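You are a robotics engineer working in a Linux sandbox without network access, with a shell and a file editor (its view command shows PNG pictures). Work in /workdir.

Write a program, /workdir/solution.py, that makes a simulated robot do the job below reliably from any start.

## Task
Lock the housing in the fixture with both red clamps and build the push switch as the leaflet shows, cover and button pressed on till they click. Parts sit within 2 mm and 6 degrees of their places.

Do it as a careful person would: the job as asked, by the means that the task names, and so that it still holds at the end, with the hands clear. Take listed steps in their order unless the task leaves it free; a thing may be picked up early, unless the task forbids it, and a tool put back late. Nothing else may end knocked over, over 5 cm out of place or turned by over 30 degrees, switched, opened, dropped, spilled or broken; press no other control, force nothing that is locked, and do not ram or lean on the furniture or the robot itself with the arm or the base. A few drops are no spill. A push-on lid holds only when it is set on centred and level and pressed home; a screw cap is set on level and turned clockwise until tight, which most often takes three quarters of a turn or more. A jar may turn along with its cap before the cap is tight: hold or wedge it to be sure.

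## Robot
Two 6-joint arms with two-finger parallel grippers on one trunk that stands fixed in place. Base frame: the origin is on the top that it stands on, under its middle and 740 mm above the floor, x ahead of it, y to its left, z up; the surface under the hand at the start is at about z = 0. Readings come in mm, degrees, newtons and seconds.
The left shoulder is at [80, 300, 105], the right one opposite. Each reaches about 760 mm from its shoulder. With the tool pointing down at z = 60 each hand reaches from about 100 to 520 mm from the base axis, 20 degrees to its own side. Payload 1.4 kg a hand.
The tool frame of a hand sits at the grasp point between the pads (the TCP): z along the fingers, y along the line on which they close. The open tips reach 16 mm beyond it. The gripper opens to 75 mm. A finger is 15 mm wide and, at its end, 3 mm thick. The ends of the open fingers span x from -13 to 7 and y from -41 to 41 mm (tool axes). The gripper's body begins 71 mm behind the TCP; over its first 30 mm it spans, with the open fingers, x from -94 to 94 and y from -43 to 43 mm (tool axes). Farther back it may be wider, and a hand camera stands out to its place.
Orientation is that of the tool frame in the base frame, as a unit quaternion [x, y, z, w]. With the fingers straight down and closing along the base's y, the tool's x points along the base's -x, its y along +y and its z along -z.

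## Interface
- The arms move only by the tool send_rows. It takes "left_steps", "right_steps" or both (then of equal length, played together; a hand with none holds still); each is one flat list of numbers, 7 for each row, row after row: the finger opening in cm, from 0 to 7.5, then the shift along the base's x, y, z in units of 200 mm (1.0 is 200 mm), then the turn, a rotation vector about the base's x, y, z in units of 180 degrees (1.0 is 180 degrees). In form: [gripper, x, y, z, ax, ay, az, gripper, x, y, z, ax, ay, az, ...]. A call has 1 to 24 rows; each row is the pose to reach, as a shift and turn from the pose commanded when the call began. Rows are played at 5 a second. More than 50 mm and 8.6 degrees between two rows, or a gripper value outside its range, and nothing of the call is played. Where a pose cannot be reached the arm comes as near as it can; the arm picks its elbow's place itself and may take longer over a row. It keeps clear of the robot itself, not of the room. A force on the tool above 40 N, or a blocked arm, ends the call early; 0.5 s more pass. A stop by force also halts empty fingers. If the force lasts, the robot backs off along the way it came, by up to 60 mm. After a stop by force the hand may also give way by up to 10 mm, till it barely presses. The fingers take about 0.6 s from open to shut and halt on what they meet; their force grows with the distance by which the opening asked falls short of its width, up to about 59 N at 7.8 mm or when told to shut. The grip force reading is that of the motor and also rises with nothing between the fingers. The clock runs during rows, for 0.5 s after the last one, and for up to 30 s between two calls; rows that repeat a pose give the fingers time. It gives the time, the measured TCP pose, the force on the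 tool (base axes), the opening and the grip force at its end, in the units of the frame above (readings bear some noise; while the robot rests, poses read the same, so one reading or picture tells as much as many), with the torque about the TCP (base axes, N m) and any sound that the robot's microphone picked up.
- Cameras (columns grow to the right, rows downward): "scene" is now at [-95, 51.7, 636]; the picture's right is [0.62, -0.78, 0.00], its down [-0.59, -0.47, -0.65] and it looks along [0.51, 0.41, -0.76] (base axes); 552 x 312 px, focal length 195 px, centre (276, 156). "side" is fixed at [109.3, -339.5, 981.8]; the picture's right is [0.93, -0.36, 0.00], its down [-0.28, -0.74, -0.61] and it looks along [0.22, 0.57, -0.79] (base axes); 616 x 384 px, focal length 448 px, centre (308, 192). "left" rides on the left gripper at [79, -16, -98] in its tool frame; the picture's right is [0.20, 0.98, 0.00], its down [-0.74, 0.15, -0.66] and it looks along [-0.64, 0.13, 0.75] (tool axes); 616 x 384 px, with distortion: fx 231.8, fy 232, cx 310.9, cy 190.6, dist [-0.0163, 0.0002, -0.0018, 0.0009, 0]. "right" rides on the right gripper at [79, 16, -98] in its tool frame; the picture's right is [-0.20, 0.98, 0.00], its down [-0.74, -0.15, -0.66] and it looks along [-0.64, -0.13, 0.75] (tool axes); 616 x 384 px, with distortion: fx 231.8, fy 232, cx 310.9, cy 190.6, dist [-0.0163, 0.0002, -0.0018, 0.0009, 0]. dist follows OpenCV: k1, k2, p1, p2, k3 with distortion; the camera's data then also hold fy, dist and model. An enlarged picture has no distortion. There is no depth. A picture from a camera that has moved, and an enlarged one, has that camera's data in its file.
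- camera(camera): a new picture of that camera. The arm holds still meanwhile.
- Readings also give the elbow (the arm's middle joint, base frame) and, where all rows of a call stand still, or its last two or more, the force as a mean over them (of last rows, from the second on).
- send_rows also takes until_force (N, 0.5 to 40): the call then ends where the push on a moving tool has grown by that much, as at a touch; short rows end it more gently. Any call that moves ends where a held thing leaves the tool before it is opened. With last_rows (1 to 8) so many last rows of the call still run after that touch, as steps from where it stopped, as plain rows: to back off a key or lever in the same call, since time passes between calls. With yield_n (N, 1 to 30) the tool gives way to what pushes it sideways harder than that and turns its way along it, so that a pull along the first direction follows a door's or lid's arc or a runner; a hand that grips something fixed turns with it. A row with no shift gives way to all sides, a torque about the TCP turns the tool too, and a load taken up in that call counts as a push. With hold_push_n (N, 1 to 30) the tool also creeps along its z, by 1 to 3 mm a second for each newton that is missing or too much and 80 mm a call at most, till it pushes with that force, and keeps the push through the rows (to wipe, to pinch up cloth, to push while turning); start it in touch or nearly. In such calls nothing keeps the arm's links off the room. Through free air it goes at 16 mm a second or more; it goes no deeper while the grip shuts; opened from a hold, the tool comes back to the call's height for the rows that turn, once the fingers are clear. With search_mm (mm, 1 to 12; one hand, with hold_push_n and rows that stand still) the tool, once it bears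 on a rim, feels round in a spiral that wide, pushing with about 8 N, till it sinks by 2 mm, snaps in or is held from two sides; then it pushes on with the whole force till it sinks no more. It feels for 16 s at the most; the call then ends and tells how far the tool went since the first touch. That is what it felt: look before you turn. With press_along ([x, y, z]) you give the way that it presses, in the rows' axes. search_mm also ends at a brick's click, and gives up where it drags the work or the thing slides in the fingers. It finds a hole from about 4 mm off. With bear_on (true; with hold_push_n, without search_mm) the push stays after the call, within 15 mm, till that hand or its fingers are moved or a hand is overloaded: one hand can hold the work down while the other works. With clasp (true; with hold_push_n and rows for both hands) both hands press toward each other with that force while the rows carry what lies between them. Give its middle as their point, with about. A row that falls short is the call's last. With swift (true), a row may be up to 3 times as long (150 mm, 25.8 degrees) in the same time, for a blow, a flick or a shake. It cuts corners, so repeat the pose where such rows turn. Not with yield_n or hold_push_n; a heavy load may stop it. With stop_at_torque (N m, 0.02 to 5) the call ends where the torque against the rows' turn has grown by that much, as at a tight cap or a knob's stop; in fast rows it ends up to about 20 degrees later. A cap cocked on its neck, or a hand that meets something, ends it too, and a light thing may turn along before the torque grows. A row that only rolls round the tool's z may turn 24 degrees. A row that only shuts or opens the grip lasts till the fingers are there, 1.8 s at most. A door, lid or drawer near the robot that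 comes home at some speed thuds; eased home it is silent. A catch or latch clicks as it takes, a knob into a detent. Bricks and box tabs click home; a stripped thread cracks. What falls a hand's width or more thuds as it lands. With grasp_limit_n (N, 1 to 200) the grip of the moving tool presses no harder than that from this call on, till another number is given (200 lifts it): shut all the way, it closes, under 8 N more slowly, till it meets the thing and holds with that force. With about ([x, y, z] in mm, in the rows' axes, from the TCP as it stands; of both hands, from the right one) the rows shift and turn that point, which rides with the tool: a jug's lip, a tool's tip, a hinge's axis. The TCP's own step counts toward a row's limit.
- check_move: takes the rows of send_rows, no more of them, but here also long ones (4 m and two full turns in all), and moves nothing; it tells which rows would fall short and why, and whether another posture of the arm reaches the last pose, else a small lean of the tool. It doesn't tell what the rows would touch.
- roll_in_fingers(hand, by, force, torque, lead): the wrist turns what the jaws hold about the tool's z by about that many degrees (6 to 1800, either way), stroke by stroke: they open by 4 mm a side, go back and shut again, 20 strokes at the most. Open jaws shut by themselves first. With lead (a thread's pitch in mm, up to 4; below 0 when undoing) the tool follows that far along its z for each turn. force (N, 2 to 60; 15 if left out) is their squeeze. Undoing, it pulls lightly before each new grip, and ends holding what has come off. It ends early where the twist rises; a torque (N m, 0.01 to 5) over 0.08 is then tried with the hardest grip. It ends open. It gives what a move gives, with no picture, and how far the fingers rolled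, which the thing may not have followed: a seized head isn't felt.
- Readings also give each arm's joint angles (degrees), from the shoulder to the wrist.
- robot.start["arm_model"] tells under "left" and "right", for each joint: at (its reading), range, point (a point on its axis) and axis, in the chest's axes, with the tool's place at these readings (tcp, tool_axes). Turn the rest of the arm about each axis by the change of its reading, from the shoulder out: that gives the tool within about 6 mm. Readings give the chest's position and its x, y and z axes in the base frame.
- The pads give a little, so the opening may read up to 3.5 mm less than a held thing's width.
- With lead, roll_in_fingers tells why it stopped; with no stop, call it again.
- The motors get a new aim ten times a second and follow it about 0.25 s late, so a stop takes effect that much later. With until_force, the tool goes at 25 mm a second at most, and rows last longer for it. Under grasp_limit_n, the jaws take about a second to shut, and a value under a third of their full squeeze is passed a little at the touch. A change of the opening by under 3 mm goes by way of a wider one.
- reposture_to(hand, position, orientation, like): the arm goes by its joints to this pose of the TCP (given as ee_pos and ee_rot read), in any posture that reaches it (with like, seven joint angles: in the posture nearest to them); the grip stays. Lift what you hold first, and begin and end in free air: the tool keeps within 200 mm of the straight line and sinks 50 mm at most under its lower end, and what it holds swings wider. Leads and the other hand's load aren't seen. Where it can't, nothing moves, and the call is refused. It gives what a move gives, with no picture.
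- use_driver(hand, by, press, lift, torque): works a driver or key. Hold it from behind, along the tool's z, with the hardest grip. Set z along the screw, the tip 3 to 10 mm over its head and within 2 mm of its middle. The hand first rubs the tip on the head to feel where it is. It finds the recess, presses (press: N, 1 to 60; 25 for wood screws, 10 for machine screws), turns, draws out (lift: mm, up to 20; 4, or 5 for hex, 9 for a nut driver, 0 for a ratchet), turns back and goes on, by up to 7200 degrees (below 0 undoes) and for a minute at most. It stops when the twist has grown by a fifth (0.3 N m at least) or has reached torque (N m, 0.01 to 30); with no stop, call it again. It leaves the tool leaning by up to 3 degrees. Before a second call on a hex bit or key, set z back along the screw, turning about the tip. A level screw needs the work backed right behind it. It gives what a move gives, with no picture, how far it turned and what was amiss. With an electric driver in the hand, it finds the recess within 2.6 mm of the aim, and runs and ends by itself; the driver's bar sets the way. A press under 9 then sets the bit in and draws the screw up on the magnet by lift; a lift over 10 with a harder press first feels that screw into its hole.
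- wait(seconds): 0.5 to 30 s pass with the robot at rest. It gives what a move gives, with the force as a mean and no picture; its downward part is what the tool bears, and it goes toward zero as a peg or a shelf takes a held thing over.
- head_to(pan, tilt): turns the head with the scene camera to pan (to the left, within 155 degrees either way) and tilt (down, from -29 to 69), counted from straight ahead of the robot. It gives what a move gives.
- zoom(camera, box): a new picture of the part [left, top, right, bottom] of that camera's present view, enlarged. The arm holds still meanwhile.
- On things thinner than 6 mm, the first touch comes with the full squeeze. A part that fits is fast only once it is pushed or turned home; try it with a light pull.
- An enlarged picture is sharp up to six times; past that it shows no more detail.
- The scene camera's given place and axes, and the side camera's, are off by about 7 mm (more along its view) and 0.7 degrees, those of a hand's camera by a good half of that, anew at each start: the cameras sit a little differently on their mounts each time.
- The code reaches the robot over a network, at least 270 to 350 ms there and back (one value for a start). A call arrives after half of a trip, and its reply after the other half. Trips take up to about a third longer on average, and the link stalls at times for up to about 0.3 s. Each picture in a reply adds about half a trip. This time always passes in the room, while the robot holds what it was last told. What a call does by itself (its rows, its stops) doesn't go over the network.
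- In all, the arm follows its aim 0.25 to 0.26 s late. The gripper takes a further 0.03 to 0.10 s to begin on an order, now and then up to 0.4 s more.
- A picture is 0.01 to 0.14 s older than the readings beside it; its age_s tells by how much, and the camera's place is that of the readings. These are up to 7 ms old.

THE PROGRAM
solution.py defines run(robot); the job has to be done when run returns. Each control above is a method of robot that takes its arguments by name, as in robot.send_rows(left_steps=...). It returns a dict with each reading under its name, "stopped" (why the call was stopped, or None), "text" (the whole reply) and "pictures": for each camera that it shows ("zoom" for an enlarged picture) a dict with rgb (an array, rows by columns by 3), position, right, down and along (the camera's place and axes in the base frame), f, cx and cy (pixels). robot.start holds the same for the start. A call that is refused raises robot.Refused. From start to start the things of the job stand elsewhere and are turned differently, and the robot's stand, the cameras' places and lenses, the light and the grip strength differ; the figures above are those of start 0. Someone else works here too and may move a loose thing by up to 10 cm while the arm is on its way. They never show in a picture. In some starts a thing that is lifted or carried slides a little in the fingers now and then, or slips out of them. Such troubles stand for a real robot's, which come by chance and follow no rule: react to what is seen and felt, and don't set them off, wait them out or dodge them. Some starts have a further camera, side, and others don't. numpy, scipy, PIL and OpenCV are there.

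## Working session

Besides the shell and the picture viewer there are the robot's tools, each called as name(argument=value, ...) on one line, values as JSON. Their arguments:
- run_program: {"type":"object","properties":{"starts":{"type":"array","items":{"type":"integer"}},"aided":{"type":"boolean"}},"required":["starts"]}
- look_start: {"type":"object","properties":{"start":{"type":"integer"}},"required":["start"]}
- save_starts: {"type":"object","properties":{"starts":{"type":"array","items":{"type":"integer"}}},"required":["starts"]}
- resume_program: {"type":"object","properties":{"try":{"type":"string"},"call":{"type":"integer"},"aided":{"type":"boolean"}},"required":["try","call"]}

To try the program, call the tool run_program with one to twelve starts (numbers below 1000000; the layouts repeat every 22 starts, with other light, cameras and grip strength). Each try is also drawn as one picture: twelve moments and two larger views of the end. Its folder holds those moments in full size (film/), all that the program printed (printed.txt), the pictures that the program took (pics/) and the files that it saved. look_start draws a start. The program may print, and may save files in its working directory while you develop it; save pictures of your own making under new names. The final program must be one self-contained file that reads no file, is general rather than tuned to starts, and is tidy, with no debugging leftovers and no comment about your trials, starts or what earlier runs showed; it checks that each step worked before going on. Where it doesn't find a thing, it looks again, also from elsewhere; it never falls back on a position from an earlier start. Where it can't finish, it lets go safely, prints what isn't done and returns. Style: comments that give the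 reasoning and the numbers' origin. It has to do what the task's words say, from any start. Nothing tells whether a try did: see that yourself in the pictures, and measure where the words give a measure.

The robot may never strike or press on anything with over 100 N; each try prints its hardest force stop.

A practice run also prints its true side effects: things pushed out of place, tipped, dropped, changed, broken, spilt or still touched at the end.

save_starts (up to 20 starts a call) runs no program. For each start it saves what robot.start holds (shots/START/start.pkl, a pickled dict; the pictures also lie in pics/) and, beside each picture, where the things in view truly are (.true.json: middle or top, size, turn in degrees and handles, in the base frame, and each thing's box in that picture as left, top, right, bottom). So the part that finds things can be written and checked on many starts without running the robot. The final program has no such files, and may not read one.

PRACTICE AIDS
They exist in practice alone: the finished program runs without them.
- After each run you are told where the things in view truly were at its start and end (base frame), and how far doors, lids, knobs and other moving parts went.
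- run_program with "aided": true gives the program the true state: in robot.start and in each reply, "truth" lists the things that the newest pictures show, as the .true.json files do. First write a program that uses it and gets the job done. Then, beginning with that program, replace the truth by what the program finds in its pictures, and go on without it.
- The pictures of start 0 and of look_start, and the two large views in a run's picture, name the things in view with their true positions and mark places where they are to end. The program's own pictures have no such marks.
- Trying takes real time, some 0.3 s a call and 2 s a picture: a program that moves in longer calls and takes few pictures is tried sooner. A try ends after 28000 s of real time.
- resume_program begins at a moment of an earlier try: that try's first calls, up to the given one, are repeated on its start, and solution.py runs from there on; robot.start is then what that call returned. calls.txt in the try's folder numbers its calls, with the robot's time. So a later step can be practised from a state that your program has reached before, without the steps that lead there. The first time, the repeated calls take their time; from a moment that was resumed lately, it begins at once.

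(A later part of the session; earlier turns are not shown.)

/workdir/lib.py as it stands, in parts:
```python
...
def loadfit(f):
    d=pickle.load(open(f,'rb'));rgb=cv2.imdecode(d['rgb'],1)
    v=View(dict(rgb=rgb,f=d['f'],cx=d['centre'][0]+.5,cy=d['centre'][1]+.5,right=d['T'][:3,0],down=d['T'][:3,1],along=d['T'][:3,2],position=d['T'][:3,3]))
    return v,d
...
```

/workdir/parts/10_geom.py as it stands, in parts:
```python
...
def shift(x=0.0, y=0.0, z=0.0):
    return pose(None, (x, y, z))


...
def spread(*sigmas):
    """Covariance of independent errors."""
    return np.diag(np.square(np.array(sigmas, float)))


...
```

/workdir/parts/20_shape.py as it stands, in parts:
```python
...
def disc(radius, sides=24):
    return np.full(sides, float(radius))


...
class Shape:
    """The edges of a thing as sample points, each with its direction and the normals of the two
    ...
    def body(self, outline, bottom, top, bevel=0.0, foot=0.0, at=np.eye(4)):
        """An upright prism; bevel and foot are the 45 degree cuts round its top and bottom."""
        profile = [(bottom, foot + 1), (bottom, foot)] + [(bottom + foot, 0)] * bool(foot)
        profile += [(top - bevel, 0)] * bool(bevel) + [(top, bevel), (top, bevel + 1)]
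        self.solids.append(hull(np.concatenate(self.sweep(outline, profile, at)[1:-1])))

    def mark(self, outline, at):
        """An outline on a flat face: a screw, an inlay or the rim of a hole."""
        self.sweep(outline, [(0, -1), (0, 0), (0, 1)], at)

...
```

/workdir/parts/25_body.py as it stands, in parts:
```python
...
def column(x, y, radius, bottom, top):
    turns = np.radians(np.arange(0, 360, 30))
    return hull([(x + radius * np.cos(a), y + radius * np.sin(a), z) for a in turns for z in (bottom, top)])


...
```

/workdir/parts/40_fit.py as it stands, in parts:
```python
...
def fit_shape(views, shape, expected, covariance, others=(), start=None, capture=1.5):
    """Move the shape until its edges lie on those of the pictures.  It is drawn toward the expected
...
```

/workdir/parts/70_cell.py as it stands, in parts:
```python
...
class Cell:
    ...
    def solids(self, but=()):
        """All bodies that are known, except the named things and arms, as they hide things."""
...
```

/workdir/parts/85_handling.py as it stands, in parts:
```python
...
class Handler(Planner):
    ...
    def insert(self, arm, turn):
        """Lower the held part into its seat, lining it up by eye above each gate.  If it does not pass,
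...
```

```bash
cd /workdir && cat parts/70_cell.py parts/60_arm.py
```

```text
# ======================================================================================
# The work cell: what stands where, and how to move and look among it
# ======================================================================================

PARTS = {"housing": "housing", "contact unit": "contact unit", "orange terminal": "orange terminal",
         "green terminal": "green terminal", "first cord grip": "cord grip", "second cord grip": "cord grip",
         "lamp": "lamp", "cover": "cover", "button": "button"}
CLAMPS = {"left clamp": -1, "right clamp": 1}
FIT_FLOOR = spread(0.15, 0.15, 0.15, 0.15, 0.15, 0.15)      # the shapes are not more exact than this
TRAVEL_ROOM, TALLEST_PART = 15.0, 40.0


def kind_of(name):
    return KINDS["clamp" if name in CLAMPS else PARTS.get(name, name)]


def fit_floor(view, name, T):
    """The error of a fit that no number of edges removes.  Most of it lies along the line of sight:
    distance shows only in a thing's size, and blur moves a whole outline by up to half a pixel."""
    sight = apply(inv(T), view.eye)
    error = np.r_[sight, 0, 0, 0] * (0.05 + 0.5 * norm(sight) / view.f) / kind_of(name).radius
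    return FIT_FLOOR * (100 if name == "leaflet" else 1) + np.outer(error, error)


def gaps(points, radii, solids):
    """For each set of balls, its least distance (at most 30 mm) from the bodies."""
    room, low, high = np.full(len(points), 30.0), points.min(1) - 80, points.max(1) + 80
    for solid in solids:
        near = ((solid.corners.max(0) > low) & (solid.corners.min(0) < high)).all(1)
        if near.any():
            room[near] = np.minimum(room[near], (solid.distance(points[near]) - radii).min(1))
    return room


class Cell:
    def __init__(self, robot):
        self.robot, self.belief = robot, Belief()
        self.arms = {side: Arm(robot, side, self.belief) for side in SIDES}
        self.known = set()
        self.random = np.random.default_rng(1)

    def pose(self, name):
        return self.belief.pose(name)

    # ---- What stands in the way ---------------------------------------------------------

    def solids(self, but=()):
        """All bodies that are known, except the named things and arms, as they hide things."""
        solids = list(STAND)
        for name in sorted(self.known - set(but)):
            T = self.pose(name)
            solids += [solid.moved(T) for solid in kind_of(name).shape.solids]
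        for side, arm in self.arms.items():
            if side not in but:
                solids += arm_solids(side, arm.joints, arm.opening, arm.mount)
        return solids

    def obstacles(self, arm, but=None):
        """What an arm has to keep clear of.  The other arm will be parked by then; it gets 25 mm more
        room, since the errors of both add up."""
        other = self.arms[OTHER[arm.side]]
        return self.solids((*SIDES, arm.held, but)) + [solid.grown(25) for solid in arm_solids(other.side, other.parked, FULL_OPENING, other.mount)]

    def wall(self):
        """The bench ends in a panel behind the leaflet.  Gives its normal and its distance."""
        if not {"fixture", "leaflet"} <= self.known:
            return np.array([1.0, 0, 0]), 1e4
        normal = self.pose("fixture")[:3, 1]
        return normal, (apply(self.pose("leaflet"), KINDS["leaflet"].corners) @ normal).max()

    def clearance(self, arm, joints, opening, solids, load=None, floor=0.0, daring=0.0):
        """Least distance (mm, at most 30) of the arm from anything, for each set of joint angles.
        The load is given as points in the tool frame; the robot's guards count less by the daring."""
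        balls = hand_balls(opening, arm.mount)
        if load is not None:
            balls = np.r_[balls, np.c_[load, np.zeros(len(load))]]
        frames = link_frames(arm.side, joints)
        points = np.concatenate([carried(frames[-1], balls), carried(frames[2], FOREARM_BALLS)], 1)
        radii, (normal, distance) = np.r_[balls[:, 3], FOREARM_BALLS[:, 3]], self.wall()
        room = (np.minimum(points[..., 2] - floor, distance - points @ normal) - radii).min(1)
        return np.min([room, gaps(points, radii, solids), arm.guard(joints, opening) + daring], 0)

    def load_points(self, name, T):
        """Points that stand for a thing at the pose T in the tool."""
        return apply(T, np.r_[kind_of(name).corners[::2], kind_of(name).sketch.samples[::4, :3]])

    def route(self, arm, goal):
        """The shortest free way to these joint angles through a few sampled postures, or None."""
        arm.get_in_step()
        solids = self.obstacles(arm)
        load = self.load_points(arm.held, self.belief.value[arm.held]) if arm.held else None
        ends = np.array([arm.joints, goal])

        def room(joints):
            """Room from the known bodies and, apart from that, from a layer that holds any unknown part."""
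            opening = max(arm.opening, arm.grip)
            return np.c_[self.clearance(arm, joints, opening, solids, load, daring=100), self.clearance(arm, joints, opening, [], load, TALLEST_PART)]

        # The ends may lie close to things; more room is asked the farther the arm is from them.
        at_ends, weights = room(ends), np.array([7, 7, 6, 4, 4, 2.0])      # mm that the hand moves per degree

        def free(joints):
            away = np.linalg.norm((joints[:, None] - ends) * weights, axis=2)[..., None]
            return (room(joints) >= np.minimum(TRAVEL_ROOM, (at_ends - 0.5 + 0.1 * away).min(1))).all(1)

        def between(a, b):
            return np.linspace(a, b, 2 + int(norm((b - a) * weights) / 12))

        tools = tool_frame(arm.side, ends)
        raised = np.concatenate([joints_at(arm.side, shift(z=z) @ tools) for z in (40, 90, 150)])
        nodes = np.r_[ends, raised, [(end[0], *FOLDED[1:5], end[5]) for end in ends]]
        nodes = nodes[(np.arange(len(nodes)) < 2) | (arm.room(nodes) > 0)]
        checked = {}
        for extra in (0, 40, 160):
            mix = self.random.dirichlet(np.full(len(nodes), 2 / len(nodes)), extra) @ nodes + self.random.normal(0, 18, (extra, 6))
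            mix = mix[arm.room(mix) > 0]
            nodes = np.r_[nodes, mix[free(mix)]] if len(mix) else nodes
            cost = np.linalg.norm((nodes[:, None] - nodes) * weights, axis=2) + 30
            for edge in (edge for edge, passable in checked.items() if not passable):
                cost[edge] = cost[edge[::-1]] = 0
            for _ in range(150):
                before = csgraph.dijkstra(cost, indices=1, return_predecessors=True)[1]
                route = [0]
                while route[-1] not in (1, -9999):
                    route.append(before[route[-1]])
                if route[-1] != 1:
                    break
                for edge in zip(route, route[1:]):
                    if edge not in checked:
                        checked[edge] = free(between(*nodes[list(edge)])).all()
                    if not checked[edge]:
                        cost[edge] = cost[edge[::-1]] = 0
                        break
                else:
                    return nodes[route[1:]]
        return None

    def travel(self, arm, goal):
        route = self.route(arm, goal)
        if route is None:
            raise Setback(f"no free way for the {arm.side} arm")
        arm.follow(route)

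    def park(self, arm):
        if not arm.is_parked():
            self.travel(arm, arm.parked + arm.offsets)

    # ---- Looking ------------------------------------------------------------------------

    def occluders(self, view, but=()):
        """What can hide things in this view.  Of its own arm a hand camera sees only the fingers."""
        for arm in self.arms.values():
            if view.camera == arm.camera:
                hand = finger_solids(arm.opening) + [block((-98, 8), (-70, 70), (-90, -52))]
                return self.solids((*but, arm.side)) + [solid.moved(arm.T) for solid in hand]
        return self.solids(but)

    def calibrate_camera(self, arm):
        """Find how the hand camera truly sits, from where it sees the fingertips."""
        arm.set_fingers(30)
        view = arm.picture(apply(arm.T, lattice((-30, 12), (-35, 35), (-15, 22))))
        doubt = self.belief.doubt(arm.camera, arm.tool)
        starts = [arm.T @ shift(x, y) for x in (-5, 0, 5) for y in (-5, 0, 5)]
        fit = max((fit_shape([view], finger_shape(arm.opening), arm.T, doubt, start=T, capture=2.5) for T in starts),
                  key=lambda fit: fit.support)
        if fit.support > 0.6:
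            self.belief.observe(arm.camera, arm.tool, fit.T, fit.information, fit.pull, FIT_FLOOR)
        return fit.support > 0.6

    def fit(self, view, name, expected=None):
        """Fit a thing near where it is expected, starting from several sides if that is in doubt."""
        kind, view.T = kind_of(name), self.pose(view.camera)
        expected = self.pose(name) if expected is None else expected
        doubt, others = self.belief.doubt(view.camera, name) + FIT_FLOOR, self.occluders(view, [name])
        scale = np.r_[1, 1, 1, [np.radians(kind.radius)] * 3]
        variances, axes = np.linalg.eigh(doubt * scale * scale[:, None])
        sigmas = np.sqrt(variances[::-1][:3])
        starts = [expected] + [expected @ from_twist(k * sigma * axis / scale)
                               for sigma, axis in zip(sigmas, axes.T[::-1]) if sigma > 0.7 for k in (-1.5, 1.5)]
        if sigmas[0] > 2.5:
            search, turn = Search(view, others), min(20, np.sqrt(doubt[5, 5])) * (kind.period > 0)
            trials = [search.slide(kind, expected @ upright(0, 0, k * turn), min(3.5 * sigmas[0], 60)) for k in (-2, -1, 0, 1, 2)]
            starts = [expected] + [T for _, T in sorted(trials, key=lambda trial: -trial[0])[:3]]
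        capture = np.clip(sigmas[0], 1.0, kind.grain)
        fits = [fit_shape([view], kind.shape, expected, doubt, others, start, capture) for start in starts]
        return max(fits, key=lambda fit: fit.merit)

    def measure(self, view, name):
        """Fit a thing and, if it is there, take that in."""
        fit = self.fit(view, name)
        there = fit.merit > 0.35 and fit.length > 60
        if there:
            self.belief.observe(view.camera, name, fit.T, fit.information, fit.pull, fit_floor(view, name, fit.T))
        return there

    def picture(self, arm, *names):
        """A view that takes in the named things, with room for the doubt about them."""
        points = []
        for name in names:
            margin = 4 + 3 * np.sqrt(np.linalg.eigvalsh(self.belief.doubt(arm.camera, name)[:3, :3])[-1])
            corners = apply(self.pose(name), kind_of(name).corners)
            points += [corners + margin * offset for offset in np.r_[np.eye(3), -np.eye(3)]]
        return arm.picture(np.concatenate(points))

    def look(self, arm, *names):
        """Take a picture and measure the things.  Gives whether each was where it was expected."""
        view = self.picture(arm, *names)
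        return [self.measure(view, name) for name in names]

    def viewpoints(self, arm, target, distance, but=()):
        """Postures from which the hand camera sees a point, the best first.  It is then 22 degrees off
        the tool's axis, which is in the picture and clear of the fingers."""
        offset = target[:2] - shoulder(arm.side)[:2]
        heading, ray = np.degrees(np.arctan2(offset[1], offset[0])), rot_y(-22)[:, 2]
        poses, costs = [], []
        for roll, pitch, farther in product(range(-90, 91, 30), range(-80, 41, 15), (1, 1.25, 1.6, 2.1)):
            R = rot_z(heading) @ rot_y(pitch) @ rot_z(roll) @ DOWN
            poses.append(pose(R, target - R @ (arm.mount[:3, 3] + ray * distance * farther)))
            costs.append(3 * farther + np.square((np.degrees(np.arccos(-(R @ ray)[2])) - 22) / 20))
        poses = np.array(poses)
        joints = arm.solve(poses)
        costs = np.array(costs) + np.linalg.norm(joints - arm.joints, axis=1) / 100
        solids, blockers = self.obstacles(arm), self.solids((*SIDES, arm.held, *but))
        load = self.load_points(arm.held, self.belief.value[arm.held]) if arm.held else None
        usable = np.flatnonzero(arm.room(joints) > 2)
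        usable = usable[self.clearance(arm, joints[usable], arm.opening, solids, load, 20) > TRAVEL_ROOM + 2]
        patch = target + lattice((-12, 12), (-12, 12), [0])
        for k in usable:
            costs[k] += 8 * hidden(patch, apply(poses[k], arm.mount[:3, 3]), blockers).mean()
        return joints[usable[np.argsort(costs[usable])]]
# ======================================================================================
# Moving one arm.  Paths are planned in the joint angles that the arm is believed to truly have.
# ======================================================================================

BACKLASH = np.array([0.19, 0.07, 0, 0, 0.1, 0.07])      # degrees that a link trails its motor
FRICTION = np.array([[-0.3, -1.1, -0.6, -0.75, -0.67, -0.45],     # degrees that a motor trails its command,
                     [0.27, 0.65, 0.75, 0.55, 0.67, 0.53]])        # when its angle falls and when it rises
STIFFNESS = 0.5                                         # N for each mm that the command lies below a touch


class Setback(Exception):
    """A step did not work out.  Things may have changed, so look again before going on."""


class Arm:
    def __init__(self, robot, side, belief):
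        self.robot, self.side, self.belief = robot, side, belief
        self.tool, self.camera = side + " tool", side + " camera"
        self.command = self.motors(robot.start)
        self.mount = inv(tool_frame(side, self.command)) @ View(robot.start["pictures"][side]).given
        belief.add_arm(side, self.command, self.mount)
        self.grip = self.opening = FULL_OPENING
        self.lag = FRICTION + [-BACKLASH, BACKLASH]
        self.in_step = False        # whether the robot's commanded pose is known exactly
        self.held, self.width = None, 0.0       # the part between the fingers
        self.parked = np.r_[self.command[0], FOLDED[1:]]
        self.sounds, self.force = [], 0.0       # what was heard, and the last upward force on the tool

    @property
    def joints(self):
        read = self.belief.read[self.side]
        return read + self.belief.bias(self.side, read)

    @property
    def T(self):
        return self.belief.pose(self.tool)

    def solve(self, T):
        return joints_at(self.side, T @ inv(self.belief.value[self.tool]))

    @property
    def offsets(self):
        return self.belief.value[self.side][:6]

    def is_parked(self):
        return norm(self.belief.read[self.side] - self.parked) < 6

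    def room(self, joints):
        return joint_room(joints - self.offsets)

    def guard(self, joints, opening):
        """Distance of the hand from where the robot refuses to take it; that goes by the joint readings."""
        frames, balls = link_frames(self.side, joints - self.offsets), hand_balls(opening, self.mount)
        hand, upper_arm = carried(frames[-1], balls), (frames[1][:, None, :3, 3], frames[2][:, None, :3, 3], UPPER_ARM_GUARD)
        return np.min([(off_segment(hand, a, b) - balls[:, 3]).min(1) - radius for a, b, radius in (*GUARDS, upper_arm)], 0)

    def motors(self, reply):
        """The joint readings are rounded, so they give the hand's turn and the TCP reading its place."""
        q, sign = reply[self.side + "_joint angles"], SIDES[self.side]
        rough = tool_frame(self.side, [-sign * q[0], q[1], q[3] - 90, q[4] - 90, sign * (q[5] - 90), sign * q[6]])
        return joints_at(self.side, pose(rough[:3, :3], reply[self.side + "_ee_pos"]))

    def passed(self, motor_path):
        """The links follow their motors through the backlash."""
        links = self.belief.read[self.side]
        for motors in motor_path:
            links = np.clip(links, motors - BACKLASH, motors + BACKLASH)
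        self.belief.arm_moved(self.side, links)

    def send(self, commands, **options):
        """Play joint commands as rows.  Gives the motors' angles at the end."""
        for first in range(0, len(commands), 24):
            origin, rows = tool_frame(self.side, self.command), []
            for self.command in commands[first:first + 24]:
                T = tool_frame(self.side, self.command)
                turn = Rotation.from_matrix(T[:3, :3] @ origin[:3, :3].T).as_rotvec() / np.pi
                rows += [self.grip / 10, *(T - origin)[:3, 3] / 200, *turn]
            reply = self.robot.send_rows(**{self.side + "_steps": [float(v) for v in rows]}, **options)
            self.opening, self.force = reply[self.side + "_opening"], reply[self.side + "_wrist_force"][2]
            self.sounds += [line for line in reply["text"].splitlines() if line.startswith("heard")]
            trouble = reply["stopped"] or next((words for words in ("out of reach", "leant on") if words in reply["text"]), None)
            if trouble:
                self.command, self.in_step = self.motors(reply), False
                self.passed([self.command])
                raise Setback(f"the {self.side} arm reports: {trouble}")
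        return self.motors(reply)

    def get_in_step(self):
        """Rows count from the commanded pose, which is not told.  This sets it outright; free air only."""
        if not self.in_step:
            T = tool_frame(self.side, self.command)
            reply = self.robot.reposture_to(hand=self.side, position=T[:3, 3].tolist(),
                                            orientation=Rotation.from_matrix(T[:3, :3]).as_quat().tolist())
            self.passed([self.motors(reply)])
            self.in_step = True

    def lead_to(self, commands, command):
        """Append steps up to a command, none over 8 degrees or 35 mm (25 mm with a load)."""
        stride = 25 if self.held else 35
        tools = tool_frame(self.side, np.linspace(commands[-1], command, 9))
        length = 8 * np.linalg.norm(np.diff(tools[:, :3, 3], axis=0), axis=1).max()
        turn = 8 * Rotation.from_matrix(tools[1:, :3, :3] @ tools[:-1, :3, :3].transpose(0, 2, 1)).magnitude().max()
        count = int(np.ceil(max(length / stride, np.degrees(turn) / 8, 0.1)))
        commands += list(np.linspace(commands[-1], command, count + 1)[1:])

    def follow(self, path, touching=False):
        """Go along joint angles.  Each joint's command leads it by the lag that its friction causes in
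        that direction; the lags are learnt from free moves."""
        start = at = self.belief.read[self.side]
        goals, run, commands = start + np.array(path) - self.joints, np.zeros(6), [self.command]
        goals += self.belief.bias(self.side, start) - self.belief.bias(self.side, goals)
        for goal in goals:
            step = np.where(np.abs(goal - at) > 0.04, goal - at, 0)
            at, run = at + step, np.where(step * run < 0, step, run + step)
            led = at + self.lag[(step > 0).astype(int), range(6)]
            held = np.clip(commands[-1], *(at + 0.6 * self.lag))        # well short of slipping
            self.lead_to(commands, np.where(step != 0, led, held))
        motors = self.send(commands[1:] + commands[-1:] * 2)
        self.passed(goals - goals[-1] + motors if norm(goals[-1] - start) > 3 and not touching else [motors])
        if not touching and norm(np.diff(tool_frame(self.side, [motors, goals[-1]])[:, :3, 3], axis=0)) > 20:
            self.relax()
            raise Setback(f"something is in the {self.side} arm's way")
        lag = np.clip(self.command - self.belief.read[self.side], *(2 * FRICTION + [-BACKLASH, BACKLASH]))
        for j in np.flatnonzero((np.abs(run) > 1) & (np.abs(run) < 20) & (not touching)):
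            self.lag[int(run[j] > 0), j] += 0.25 * (lag[j] - self.lag[int(run[j] > 0), j])

    def nudge(self, change):
        """Turn some joints by a little.  A joint that sticks is asked for more each time, starting from
        less than its usual lag, because it cannot be stopped once it slips."""
        at, way = self.belief.read[self.side], np.sign(change)
        lead = way * np.maximum(way * (self.command - at), 0.8 * way * self.lag[(way > 0).astype(int), range(6)])
        commands = [self.command]
        self.lead_to(commands, np.where(way != 0, at + change + lead, self.command))
        self.passed([self.send(commands[1:] + commands[-1:] * 2)])

    def line(self, *poses, step=8.0):
        """Joint angles along straight lines from the present pose through the given ones."""
        path = []
        for A, B in zip((self.T, *poses), poses):
            twist = to_twist(inv(A) @ B)
            count = int(np.ceil(max(norm(twist[:3]) / step, norm(twist[3:]) / 4, 0.1)))
            path += [A @ from_twist(twist * t) for t in np.linspace(0, 1, count + 1)[1:]]
        return self.solve(np.array(path))

    def move(self, *poses, step=8.0, touching=False):
        path = self.line(*poses, step=step)
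        if self.room(path).min() < -0.8:
            raise Setback(f"a move is beyond the {self.side} arm's joints")
        self.follow(path, touching=touching)

    def withdraw(self, *poses):
        """Move away from things, as nearly along the lines as the joints allow."""
        path = np.clip(self.line(*poses), JOINT_LOW + self.offsets, JOINT_HIGH + self.offsets)
        self.follow([self.joints, *path[np.isfinite(path).all(1)]], touching=True)

    def settle(self, T, within=0.5, height=1.5, point=(0, 0, TIP)):
        """Come to rest with a point of the tool where T puts it, within so many mm across and in
        height.  Friction leaves each joint that moves about 0.2 degrees off, so the last corrections
        use only the shoulder, for height, and the wrist, whose levers are short.
        Gives whether it had to move."""
        fine = [1, 3, 4, 5]
        for attempt in range(12):
            *links, tool = link_frames(self.side, self.joints)
            axes = np.array([link[:3, axis] for link, axis in zip(links, JOINT_AXES)])
            levers = np.radians(np.cross(axes, apply(tool, point) - [link[:3, 3] for link in links]))
            turn = Rotation.from_matrix(T[:3, :3] @ self.T[:3, :3].T).as_rotvec(degrees=True)
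            change = np.zeros(6)
            change[fine] = np.linalg.solve(np.c_[levers, axes @ T[:3, 2]][fine].T,
                                           np.r_[apply(T, point) - apply(self.T, point), turn @ T[:3, 2]])
            if norm(turn - change @ axes) > 1.0 + 0.1 * attempt or np.abs(change).max() > 2:
                self.move(T, step=15)
                continue
            reach = np.maximum(np.linalg.norm(levers, axis=1), 1.0)
            change[np.abs(change) * reach < np.array([1, height, 1, within, within, within]) * (1 + 0.08 * attempt)] = 0
            if not change.any():
                break
            self.nudge(change)
        return attempt > 0

    def dip(self, point):
        """The turn of the joints that lowers a point by 1 mm.  The shoulder is about level with the work,
        so it does that alone, and the joints that would stir the point sideways can stay stuck."""
        return np.eye(6)[1] * np.degrees(1 / (norm((point - shoulder(self.side))[:2]) - 20))

    def relax(self):
        """Stop pushing."""
        self.follow([self.joints], touching=True)

    def set_fingers(self, opening, **options):
        self.grip = float(np.clip(opening, 0, FULL_OPENING))
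        self.passed([self.send([self.command] * 3, **options)])

    def picture(self, points=None):
        """A view of the hand camera, enlarged on the points if they are given."""
        (width, height), lens = self.robot.start["pictures"][self.side]["rgb"].shape[1::-1], self.robot.start["pictures"][self.side]
        zoom = 1
        if points is not None:
            seen = apply(inv(self.belief.pose(self.camera)), points)
            uv = np.clip(lens["f"] * seen[:, :2] / np.maximum(seen[:, 2:], 1) + (lens["cx"], lens["cy"]), 0, (width, height))
            zoom = min(6, *((width, height) / (np.ptp(uv, axis=0) + 1)))
        if zoom < 1.1:
            view = View(self.robot.camera(camera=self.side)["pictures"][self.side])
        else:
            half = np.array([width, height]) / zoom / 2
            middle = np.clip((uv.min(0) + uv.max(0)) / 2, half, (width, height) - half)
            view = View(self.robot.zoom(camera=self.side, box=[*(middle - half).tolist(), *(middle + half).tolist()])["pictures"]["zoom"])
        self.passed([joints_at(self.side, view.given @ inv(self.mount))])
        view.camera, view.T = self.camera, self.belief.pose(self.camera)
        return view
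```

```bash
cd /workdir && cat parts/75_finding.py; sed -n 1,60p parts/80_planning.py; cat harness.py
```

```text
# ======================================================================================
# Finding things.  The head camera gives hints; a hand camera checks each from close by, and looks
# behind whatever hides the bench from the head.
# ======================================================================================

GRID = np.stack(np.broadcast_arrays(np.arange(-120, 880, 20)[:, None], np.arange(-1100, 1100, 20), 0.0), -1)    # on the bench
Hint = namedtuple("Hint", "quality place")


class Finder(Cell):
    def __init__(self, robot):
        super().__init__(robot)
        self.order = list(SIDES)        # the arm nearer to the fixture comes first
        self.calibrated = set()
        self.hints = {kind: [] for kind in PARTS.values()}
        self.rejected = {kind: [] for kind in PARTS.values()}
        self.bench = np.zeros(GRID.shape[:2], bool)     # where bare bench was seen
        self.unseen = np.ones(GRID.shape[:2])           # how likely a missing part is to lie there

    def in_range(self, points):
        """Loose things lie in front of the panel and not much beyond an arm's length."""
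        normal, distance = self.wall()
        from_shoulder = np.hypot(points[..., 0] - 60, np.abs(points[..., 1]) - 300)
        return (points[..., 0] > -120) & (from_shoulder < 820) & (points @ normal < distance)

    def freedom(self, view, name):
        """How a thing on the bench may differ from a guess T, as seen by this camera."""
        def covariance(T):
            self.belief.put(name, T, level_spread(T, 100, 0.3, 0.1 if tilt_of(T) < 1 else 1.5, 30))
            return self.belief.doubt(view.camera, name)
        return covariance

    def adopt(self, view, name, fit):
        self.freedom(view, name)(fit.guess)
        self.belief.observe(view.camera, name, fit.T, fit.information, fit.pull, fit_floor(view, name, fit.T))
        view.T = self.pose(view.camera)
        self.known.add(name)

    # ---- From the head ------------------------------------------------------------------

    def overview(self, pan):
        """The head camera's view, put together from nine enlarged pictures.  Each has its own
        exposure, so it is matched to the plain picture."""
        self.robot.head_to(pan=pan, tilt=62)
        plain = self.robot.camera(camera="scene")["pictures"]["scene"]["rgb"]
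        height, width = np.array(plain.shape[:2]) // 3
        tiles = []
        for top, left in product(height * np.arange(3), width * np.arange(3)):
            tile = self.robot.zoom(camera="scene", box=[int(v) for v in (left, top, left + width, top + height)])["pictures"]["zoom"]
            small = cv2.resize(tile["rgb"], (width, height), interpolation=cv2.INTER_AREA)
            gain = np.median((plain[top:top + height, left:left + width] + 1.0) / (small + 1.0), (0, 1))
            tiles.append({**tile, "rgb": np.clip(tile["rgb"] * gain, 0, 255).astype(np.uint8)})
        view = View({**tiles[0], "rgb": np.vstack([np.hstack([tile["rgb"] for tile in tiles[k:k + 3]]) for k in (0, 3, 6)])})
        view.camera, self.belief.read["head"] = "scene camera", view.given
        return view

    def calibrate_head(self, view):
        """Find how the head camera truly sits, from where it sees the arms' base plates."""
        self.belief.put(view.camera, np.eye(4), spread(6, 6, 9, 0.5, 0.5, 0.5), "head")
        doubt, others = self.belief.doubt(view.camera, None), STAND[:-2] + self.solids()[len(STAND):]
        fit = max((fit_shape([view], plates_shape(), np.eye(4), doubt, others, shift(x, y), 5) for x in (-10, 0, 10) for y in (-10, 0, 10)),
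                  key=lambda fit: fit.merit)
        say("plates", round(fit.support, 2), fmt(fit.T))
        if fit.support > 0.5:
            self.belief.observe(view.camera, None, fit.T, fit.information, fit.pull, spread(1, 1, 1, 0.2, 0.2, 0.1))
        view.T = self.pose(view.camera)

    def find_furniture(self, search, name):
        """The fixture is found by its teal sensor, the leaflet by its white sheet, which faces the robot
        from behind the fixture.  Both have many like edges side by side, so the fit is started afresh
        from all round the first result."""
        def allowed(points):
            if name == "fixture":
                return self.in_range(points) & (np.hypot(*points[:, :2].T) < 800)
            across, behind, _ = apply(inv(self.pose("fixture")), points).T
            return (np.abs(across) < 550) & (np.abs(behind - 300) < 200)

        view, kind, fits = search.view, KINDS[name], []
        for place in search.patches(kind, kind.coloured[:, 2].mean(), (350, 0), 750, allowed)[:3]:
            facing = np.degrees(np.arctan2(place[1], place[0])) - 90
            reach, turns = (130, (facing - 70, facing + 70)) if name == "leaflet" else (8, None)
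            fits.append(search.locate(kind, place, reach, [np.eye(4)], self.freedom(view, name), turns))
        fit = max(filter(None, fits), key=lambda fit: fit.quality, default=None)
        if fit and fit.quality > 1.0:
            guess, step = fit.guess, 0.6 * kind.grain
            for _ in range(2):
                starts = [fit.T @ upright(x, y, np.degrees(turn / kind.radius)) for x, y, turn in product((-step, 0, step), repeat=3)]
                fit = max((fit_shape([view], kind.sketch, guess, self.freedom(view, name)(guess), search.others, T, step / 2) for T in starts),
                          key=lambda fit: fit.merit)
            say("plates", name, fit.support)
            fit.guess = guess
            self.adopt(view, name, fit)
            search.others = self.occluders(view)

    def note_hints(self, search, middle, reach, within):
        """Note where the missing parts may lie, and what was seen of the bench within so many mm."""
        view = search.view
        for name in {PARTS[name]: name for name in PARTS if name not in self.known}.values():
            kind, hints = kind_of(name), self.hints[PARTS[name]]
            for place in search.patches(kind, kind.coloured[:, 2].mean(), middle, reach, self.in_range)[:5]:
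                fit = search.locate(kind, place, 0.45 * kind.radius, [np.eye(4)], self.freedom(view, name))
                if fit and fit.quality > 0.85:
                    hints.append(Hint(fit.quality, apply(fit.T, kind.coloured.mean(0))))
            hints.sort(key=lambda hint: -hint.quality)
            hints[:] = [hint for k, hint in enumerate(hints) if all(norm(hint.place - other.place) > 15 for other in hints[:k])][:4]
            say('hints', name, [(round(q, 2), np.round(p[:2])) for q, p in hints])
        cells = GRID.reshape(-1, 3) + (0, 0, 8)
        seen = (search.in_sight(cells) & (np.linalg.norm(cells - view.eye, axis=1) < within)).reshape(self.unseen.shape)
        self.bench |= seen & (sample_image(search.bench, view.project(GRID)) > 0.5) & self.in_range(GRID)
        self.unseen[ndimage.binary_erosion(seen)] *= 0.15

    def survey(self):
        """Fold the arms where they are and find the fixture, the leaflet and hints of the parts.  Then
        swing the arms outward, as far as the back panel allows, and look at what they hid."""
        for arm in self.arms.values():
            self.park(arm)
        for pan in (0, 35, -35, 70, -70):
            view = self.overview(pan)
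            self.calibrate_head(view)
            search = Search(view, self.occluders(view))
            for name in ("fixture", "leaflet"):
                if name not in self.known and (name == "fixture" or "fixture" in self.known):
                    self.find_furniture(search, name)
            if "leaflet" in self.known:
                break
        else:
            raise Setback("the fixture or the leaflet is not to be seen")
        middle = self.pose("fixture")[:3, 3]
        self.order.sort(key=lambda side: norm(middle - shoulder(side)))
        self.unseen = 1 / (1 + (np.linalg.norm(GRID - middle, axis=2) / 550) ** 6)
        self.note_hints(search, middle, 560, 1300)
        for arm in self.arms.values():
            postures = FOLDED + np.outer(np.arange(0, 56, 5) * SIDES[arm.side], np.eye(6)[0])
            normal, distance = self.wall()
            # 90 mm are left for what hangs on the panel, such as the row of sockets.
            clear = (carried(tool_frame(arm.side, postures), hand_balls(FULL_OPENING, arm.mount)) @ normal).max(1) < distance - 90
            arm.parked = postures[max(clear.cumprod().sum() - 1, 0)]
            self.park(arm)
        if min(len([hint for hint in self.hints[kind] if hint.quality > 1.25]) - list(PARTS.values()).count(kind) for kind in self.hints) < 0:
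            view = self.overview(pan)
            view.T = self.pose(view.camera)
            self.note_hints(Search(view, self.occluders(view)), middle, 560, 1300)
        for name, end in CLAMPS.items():
            self.belief.put(name, clamp_pose(end, 0), spread(0.3, 0.3, 0.3, 0.1, 0.1, 3), "fixture")
            self.known.add(name)

    # ---- From a hand --------------------------------------------------------------------

    def call_on(self, arm):
        """Give an arm the floor.  The first time, it learns its errors from views of the fixture."""
        self.park(self.arms[OTHER[arm.side]])
        if arm.side in self.calibrated:
            return
        arm.get_in_step()
        self.calibrate_camera(arm)
        used = []
        for x, distance in ((0, 280), (-70, 190), (70, 190), (0, 190)):
            postures = self.viewpoints(arm, apply(self.pose("fixture"), (x, 0, NEST_TOP)), distance, self.known - {"leaflet"})[:12]
            if self.travel_to_any(arm, sorted(postures, key=lambda q: -min([norm(q - other) for other in used] + [50]))):
                used.append(arm.joints)
                self.look(arm, "fixture", *CLAMPS, *["leaflet"] * (distance > 200))
        self.calibrated.add(arm.side)

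    def travel_to_any(self, arm, postures):
        for posture in postures[:3]:
            route = self.route(arm, posture)
            if route is not None:
                arm.follow(route)
                return True
        return False

    def sees_well(self, arm, place, distance):
        camera = self.pose(arm.camera)
        ray = apply(inv(camera), place)
        sight = unit(camera[:3, 3] - place)[2]
        hand = [solid.moved(arm.T) for solid in finger_solids(arm.opening)]
        return (norm(ray) < 1.5 * distance and (np.abs(ray[:2]) < (0.9 * ray[2], 0.55 * ray[2])).all() and 0.7 < sight < 0.98
                and not hidden(place + lattice((-25, 25), (-25, 25), [30]), camera[:3, 3], self.solids([arm.side]) + hand).any())

    def go_and_see(self, place, distance, afresh=False):
        """Bring a hand camera to see a place.  Gives its arm, or None."""
        for side in self.order:
            arm = self.arms[side]
            if not afresh and side in self.calibrated and self.sees_well(arm, place, distance):
                return arm
            if len(self.viewpoints(arm, place, distance)):
                self.call_on(arm)
                postures = self.viewpoints(arm, place, distance)
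                if self.travel_to_any(arm, [q for q in postures if not afresh or norm(q - arm.joints) > 25]):
                    return arm
        return None

    def inspect(self, arm, name, place):
        """Look closely at a place.  Gives whether the part lies there, upright or else in another rest."""
        kind = kind_of(name)
        reach = 35 + kind.radius
        view = arm.picture(place + lattice((-reach, reach), (-reach, reach), (-10, 15)))
        search, fits = Search(view, self.occluders(view)), []
        upright_rest, *other_rests = kind.rests()
        for rests, handicap in (([upright_rest], 0), (other_rests, 0.1)):
            height = np.mean([apply(rest, kind.coloured)[:, 2] for rest in rests])
            for patch in search.patches(kind, height, place, reach, self.in_range)[:2]:
                fit = search.locate(kind, patch, 0.45 * kind.radius, rests, self.freedom(view, name))
                say("inspect", name, np.round(patch), len(rests), fit and (round(fit.support, 2), round(fit.score, 2), round(fit.margin, 2), fmt(fit.T)))
                if fit and fit.support > 0.45:
                    fits.append((fit.quality - handicap, fit))
            quality, fit = max(fits, key=lambda entry: entry[0], default=(0, None))
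            if quality > 1.55:
                break
        if quality > 1.15:
            self.adopt(view, name, fit)
        return quality > 1.15

    def explore(self):
        """Look at the stretch of bench where a missing part is likeliest to lie."""
        cells = GRID.reshape(-1, 3) + (0, 0, 1)
        covered = np.min([solid.distance(cells) for solid in self.solids(SIDES)], 0).reshape(self.unseen.shape) < 0
        near_bench = ndimage.binary_dilation(self.bench, iterations=8)
        weight = ndimage.gaussian_filter(self.unseen * (near_bench & self.in_range(GRID) & ~covered), 2.5) * ~covered
        target = GRID[np.unravel_index(weight.argmax(), weight.shape)]
        say("explore", target, weight.max())
        arm = self.go_and_see(target, 260, afresh=True)
        if arm:
            view = arm.picture()
            self.note_hints(Search(view, self.occluders(view)), target, 260, 520)
        self.unseen[np.linalg.norm(GRID - target, axis=2) < 50] *= 0.4

    def find(self, name):
        """Follow the hints of a part, and explore when there are none."""
        kind = PARTS[name]
        for _ in range(30):
            if not self.hints[kind]:
                self.explore()
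                continue
            place = self.hints[kind].pop(0).place
            taken = any(solid.distance(place) < 2 for solid in self.solids(SIDES))
            if taken or sum(norm(place - other) < 25 for other in self.rejected[kind]) > 1:
                continue
            arm = self.go_and_see(place, 190, afresh=any(norm(place - other) < 25 for other in self.rejected[kind]))
            if arm and self.inspect(arm, name, place):
                return
            self.rejected[kind].append(place)
        raise Setback(f"the {name} is not to be found")

    def lose(self, name):
        """The part is not where it was believed to be; most likely it is within a hand's width or two."""
        place, kind = self.pose(name)[:3, 3] * (1, 1, 0), PARTS[name]
        self.known.discard(name)
        self.hints[kind], self.rejected[kind] = [Hint(0.85, place + (0, 0, 12))], []
        self.unseen = 0.02 + np.exp(-0.5 * np.square(np.linalg.norm(GRID - place, axis=2) / 100))

# ======================================================================================
# Choosing grasps.  Costs are in rough units of risk: under 3 is easy, over 10 is a last resort.
# ======================================================================================

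# A seat lies in the frame of its base.  On the way down the part's foot passes the gates, where it
# first has to be in line with something.  The depth is how far down the fingers may take hold; at an
# opening of span both fingertips fit on its top, to press it.
Seat = namedtuple("Seat", "base x y z gates depth span snaps", defaults=[False])
SEATS = {
    "housing": Seat("fixture", 0, 0, NEST_FLOOR, (NEST_TOP,), 8.5, 34),
    "contact unit": Seat("housing", 0, -7, 7, (HOUSING_TOP,), 9, 15),
    "orange terminal": Seat("housing", -34, -7, 7, (HOUSING_TOP,), 9, 0),
    "green terminal": Seat("housing", 34, -7, 7, (HOUSING_TOP,), 9, 0),
    "first cord grip": Seat("housing", -34, 17, 7, (HOUSING_TOP,), 8, 0),
    "second cord grip": Seat("housing", 34, 17, 7, (HOUSING_TOP,), 8, 0),
    "lamp": Seat("housing", 0, 17, 7, (HOUSING_TOP,), 12, 0),
    "cover": Seat("housing", 0, 0, 17, (28, HOUSING_TOP), 13, 40, snaps=True),
    "button": Seat("housing", 0, -7, 38, (46,), 10, 0, snaps=True),
}
PAD = np.array([0, 0, TIP - 4])         # the middle of the part of the pads that grips
PITCHES = range(-50, 41, 10)            # beyond these the camera or the gripper's rail meets the bench
STAGING = 8.0                           # the cost of setting a part down and taking it anew
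STROKES = np.arange(0, 106, 15)         # lengths by which a part may be raked; in longer ones it gets away sideways

# Further handles of upright parts, as (x, y, height of the top, turn of the closing line, width):
# the walls between the housing's pockets and the contact unit's plunger.
HANDLES = {"housing": [(x, -7, HOUSING_TOP, yaw, 9.2) for x in (-18, 18) for yaw in (90, 270)],
           "contact unit": [(0, 0, 39, yaw, 7.0) for yaw in range(0, 360, 30)]}
# Where no square grasp will do, the fingers may close askew, by these (turn, slope); the part gives way.
SKEWS = list(product((0, -12, 12, -24, 24), repeat=2))

# T is the tool's pose in the part once it is held, and width the part's between the pads; as the fingers
# begin to shut, these are the approach and the span.  The cost tells how awkward the hold is.
Grasp = namedtuple("Grasp", "T width cost approach span", defaults=[0, None, None])
# A pose on the bench, and the cost that is left from there.
Stage = namedtuple("Stage", "place rest cost")


def pinch(point, yaw, pitch, slope=0):
    """The tool with its pads at a point, closing along y turned by the yaw, leaning about that line."""
    R = rot_z(yaw) @ rot_x(slope) @ rot_y(pitch) @ DOWN
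    return pose(R, point - R @ PAD)


def backed_off(T, distance, vertical):
    """Tool poses drawn back, either straight up or along the fingers."""
    return shift(z=distance) @ T if vertical else T @ shift(z=-distance)


def extent(kind, rest):
    """Lowest and highest corner of the block by which a part is gripped, when it lies in this rest."""
    x, y, z = kind.size
    corners = apply(rest, lattice((-x / 2, x / 2), (-y / 2, y / 2), (0, z)))
    return corners.min(0), corners.max(0)


def grasps(name, T, skews=SKEWS[:1]):
    """Ways to take a part that lies as T does between the pads.  One that is not upright is taken
    by its middle, so that it can be set down on another face.  A long one may be taken near an end."""
# dev only: tracing wrappers round the final-style parts
from lib import *
import lib,os,traceback
class Wrap:
    def __init__(s,robot):
        s._r=robot;s.start=robot.start;s.Refused=robot.Refused;s.n=0;s.last=robot.start;s.truth={};s.clock=0;s.note(robot.start)
    def note(s,r):
        s.clock=r.get('clock',s.clock)
        if r.get('truth'): s.truth=r['truth']
    def __getattr__(s,n):
        if n.startswith('_'): raise AttributeError(n)
        def call(**kw):
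            r=getattr(s._r,n)(**kw);s.n+=1;s.note(r)
            if 'clock' in r:
                s.last=r
                odd=[l for l in r['text'].splitlines() if not l.startswith(('clock','left_','right_','chest','head pan','left joints allow','right joints allow'))]
                odd=[l for l in odd if not l.startswith("stops so far")]
                if odd or r["stopped"]: say('  TEXT',n,r['stopped'],' | '.join(odd)[:300])
            return r
        return call
    def __getstate__(s): return {k:v for k,v in s.__dict__.items() if k not in('_r','Refused','last')}
    def __setstate__(s,d): s.__dict__.update(d)
W=[None];T0=time.time();TRACE=[]
def say(*a):
    if not TRACE: TRACE.append(open('trace.txt','w'))
    print(f'[{W[0].n:3d}]',*a,file=TRACE[0],flush=True)
def wrap_robot(robot):
    TRACE.clear();W[0]=Wrap(robot);return W[0]
def fmt(T): return '(%.1f %.1f %.1f | %.1f %.1f %.1f)'%tuple(to_twist(T))
_fit=Cell.fit
def fit(self,view,name,expected=None):
    t=time.time();E=self.pose(name) if expected is None else expected;d=self.belief.doubt(view.camera,name)
    f=_fit(self,view,name,expected)
    say(f'   fit {name} sup {f.support:.2f} mer {f.merit:.2f} L{f.length:.0f} f{view.f:.0f} off',fmt(inv(E)@f.T),'sig %.1f %.1f'%(np.sqrt(np.trace(d[:3,:3])),np.sqrt(np.trace(d[3:,3:]))),f'{time.time()-t:.1f}s')
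    os.makedirs('fits',exist_ok=True);o=self.occluders(view,[name])
    if max(view.size)<1000:
        view.im=draw(view,kind_of(name).shape,f.T,o,im=getattr(view,'im',None));cv2.imwrite(f'fits/{W[0].n:03d}.jpg',view.im,[1,85])
    pickle.dump(dict(rgb=cv2.imencode('.png',view.rgb)[1],f=view.f,centre=view.centre,T=view.T,E=E,fit=f.T,doubt=d,others=[x for x in o if norm(x.middle-E[:3,3])<250],name=name),open(f'fits/{W[0].n:03d}_{name.split()[0]}.pkl','wb')) if os.path.exists('/workdir/KEEP') else None
    return f
Cell.fit=fit
_settle=Arm.settle
def settle(self,T,*a,**k):
    n=W[0].n;e0=fmt(inv(self.T)@T);r=_settle(self,T,*a,**k);say(f'   settle {e0} -> {fmt(inv(self.T)@T)} in {W[0].n-n}');return r
Arm.settle=settle
_travel=Cell.travel
def travel(self,arm,goal):
    t=time.time();r=_travel(self,arm,goal);say(f'   travel {arm.side} {np.round(goal)} err {np.round(arm.joints-goal,1)} {time.time()-t:.1f}s');return r
def checkpoint(obj,label):
    pickle.dump(obj,open(f'cp_{label}.pkl','wb'));say('CHECKPOINT',label,'call',W[0].n)
def restore(robot,path):
    obj=pickle.load(open(path,'rb'));w=obj.robot;w._r=robot;w.Refused=robot.Refused;w.last=robot.start;W[0]=w;TRACE.clear();return obj
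lib.say=say;lib.fmt=fmt
KEY={'contact unit':'contact','orange terminal':'orange','green terminal':'green','first cord grip':'cord','second cord grip':'cord'}
def seed(cell,S):
    B=cell.belief;rng=np.random.default_rng(0)
    for name in ['fixture','leaflet',*PARTS]:
        T=truepose(S,KEY.get(name,name))[name.startswith('second')]
        T=shift(*rng.normal(0,3,2))@T;B.put(name,T,level_spread(T,5,.3,.1,2));cell.known.add(name)
    for name,end in CLAMPS.items(): B.put(name,clamp_pose(end,0),spread(.3,.3,.3,.1,.1,2),'fixture');cell.known.add(name)
def fetch(cell,arm,name):
    B=cell.belief
    V=cell.viewpoints(arm,cell.pose(name)[:3,3],190,but=(name,));cell.travel(arm,V[0]);say(name,cell.look(arm,name),fmt(cell.pose(name)))
    G=grasps(kind_of(name),np.eye(4),SEATS[name].depth,(-30,-20,-10,0,10,20,30))
    p,op=cell.pick_costs(arm,name,cell.pose(name),G);f,turn=cell.fitting_costs(arm,name,G);k=np.argmin(p+f)
    say('grasp',k,fmt(G[k].T),op[k],turn[k],(p+f)[k])
    if not np.isfinite((p+f)[k]): return None
    cell.pick(arm,name,G[k],op[k]);say('held',arm.opening,fmt(inv(B.value[name])))
    return turn[k]

_advance=Job.advance
def advance(self,name):
    pickle.dump(self,open(f'cp_{W[0].n:03d}.pkl','wb'));say('ADVANCE',name,'clock',W[0].clock)
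    return _advance(self,name)
Job.advance=advance
_find=Finder.find
def find(self,name):
    say('FIND',name);r=_find(self,name);say('FOUND',name,fmt(self.pose(name)));return r
Finder.find=find
_route=Cell.route
def route(self,arm,goal):
    t=time.time();r=_route(self,arm,goal);say(f'   route {arm.side} {np.round(goal)} {None if r is None else len(r)} {time.time()-t:.1f}s');return r
Cell.route=route
def devrun(robot,path=None):
    job=restore(robot,path) if path else Job(wrap_robot(robot))
    try:
        job.build();job.finish()
    except Exception: say(traceback.format_exc());print(traceback.format_exc()[-600:])
    say('END clock',W[0].clock)
def seeded(robot):
    S=int(os.getcwd().split('start')[-1].split('_')[0])%22;J=Job(wrap_robot(robot))
    for name in ['fixture','leaflet',*PARTS]:
        P=truepose(S,KEY.get(name,name))
        if len(P)>name.startswith('second'): T=P[name.startswith('second')];J.belief.put(name,T,level_spread(T,3,.3,.1,2));J.known.add(name)
    for name,end in CLAMPS.items(): J.belief.put(name,clamp_pose(end,0),spread(.3,.3,.3,.1,.1,2),'fixture');J.known.add(name)
    J.order.sort(key=lambda side: norm(J.pose('fixture')[:3,3]-shoulder(side)))
    J.bench=J.in_range(GRID)&(GRID[...,0]>120)&(np.linalg.norm(GRID-J.pose('fixture')[:3,3],axis=2)<330)
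    return J,S
```

```bash
cd /workdir && cat > v/q.py <<'EOF'
import sys;sys.path.insert(0,'/workdir')
from lib import *
what=sys.argv[1]
A=[loadfit(f) for f in sorted(glob.glob(f'runs/035_start*/fits/*_{what}.pkl')) if 'start16' not in f]
def L1():
    s=Shape(1.2);s.body(disc(6),0,15.5,foot=.75);s.body(disc(6),15.5,30,bevel=1);s.mark(disc(5),shift(z=30));s.solids.append(column(0,0,3,30,32));return s
def L2():
    s=Shape(1.2);s.body(disc(6),0,15.5,foot=.75);s.body(disc(6),15.5,30.5,bevel=1);return s
def L3():
    s=Shape(1.2);s.body(disc(6),0,15.5,foot=.75);s.body(disc(6),15.5,31,bevel=1.5);return s
def L4():
    s=Shape(1.2);s.body(disc(6),0,15.5,foot=.75);s.body(disc(6),15.5,30,bevel=1);s.mark(disc(5),shift(z=30));return s
def B1():
    s=Shape(1.5);s.body(disc(12),0,15.5,bevel=2.6,foot=1.25);return s
def B2():
    s=Shape(1.5);s.body(disc(12),0,15,bevel=2.2,foot=1.25);return s
groups={'bench':[(v,d) for v,d in A if v.f>900 and d['fit'][2,3]<30][:14],'up':[(v,d) for v,d in A if d['fit'][2,3]>60][::2][:14]}
for nm,s in [('old',KINDS[what].shape)]+[(f.__name__,f()) for f in ([L1,L2,L3,L4] if what=='lamp' else [B1,B2])]:
    for g,F in groups.items():
        fits=[fit_shape([v],s,d['E'],spread(3,3,3,.5,.5,3),d['others'],d['fit'],1.0) for v,d in F]
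        print(nm,g,len(F),'sup %.2f'%np.mean([f.support for f in fits]),'min %.2f'%min(f.support for f in fits),'dz vs old fit %.2f'%np.mean([f.T[2,3]-d['fit'][2,3] for f,(v,d) in zip(fits,F)]),'z %.2f'%np.mean([f.T[2,3] for f in fits]))
EOF
python3 v/q.py lamp; python3 v/q.py button
```

```text
old bench 14 sup 0.52 min 0.41 dz vs old fit -0.05 z 6.06
old up 12 sup 0.66 min 0.46 dz vs old fit 0.45 z 84.84
L1 bench 14 sup 0.61 min 0.55 dz vs old fit -0.20 z 5.90
L1 up 12 sup 0.64 min 0.52 dz vs old fit 0.95 z 85.34
L2 bench 14 sup 0.63 min 0.43 dz vs old fit -1.75 z 4.36
L2 up 12 sup 0.67 min 0.47 dz vs old fit 0.02 z 84.41
L3 bench 14 sup 0.63 min 0.42 dz vs old fit -1.74 z 4.37
L3 up 12 sup 0.67 min 0.47 dz vs old fit 0.00 z 84.39
L4 bench 14 sup 0.61 min 0.55 dz vs old fit -0.23 z 5.88
L4 up 12 sup 0.65 min 0.53 dz vs old fit 0.94 z 85.33
old bench 14 sup 0.63 min 0.50 dz vs old fit -0.16 z 6.35
old up 9 sup 0.76 min 0.67 dz vs old fit -0.41 z 110.18
B1 bench 14 sup 0.73 min 0.61 dz vs old fit 0.95 z 7.46
B1 up 9 sup 0.78 min 0.75 dz vs old fit 1.01 z 111.60
B2 bench 14 sup 0.68 min 0.60 dz vs old fit 1.33 z 7.84
B2 up 9 sup 0.77 min 0.74 dz vs old fit 1.39 z 111.98
```

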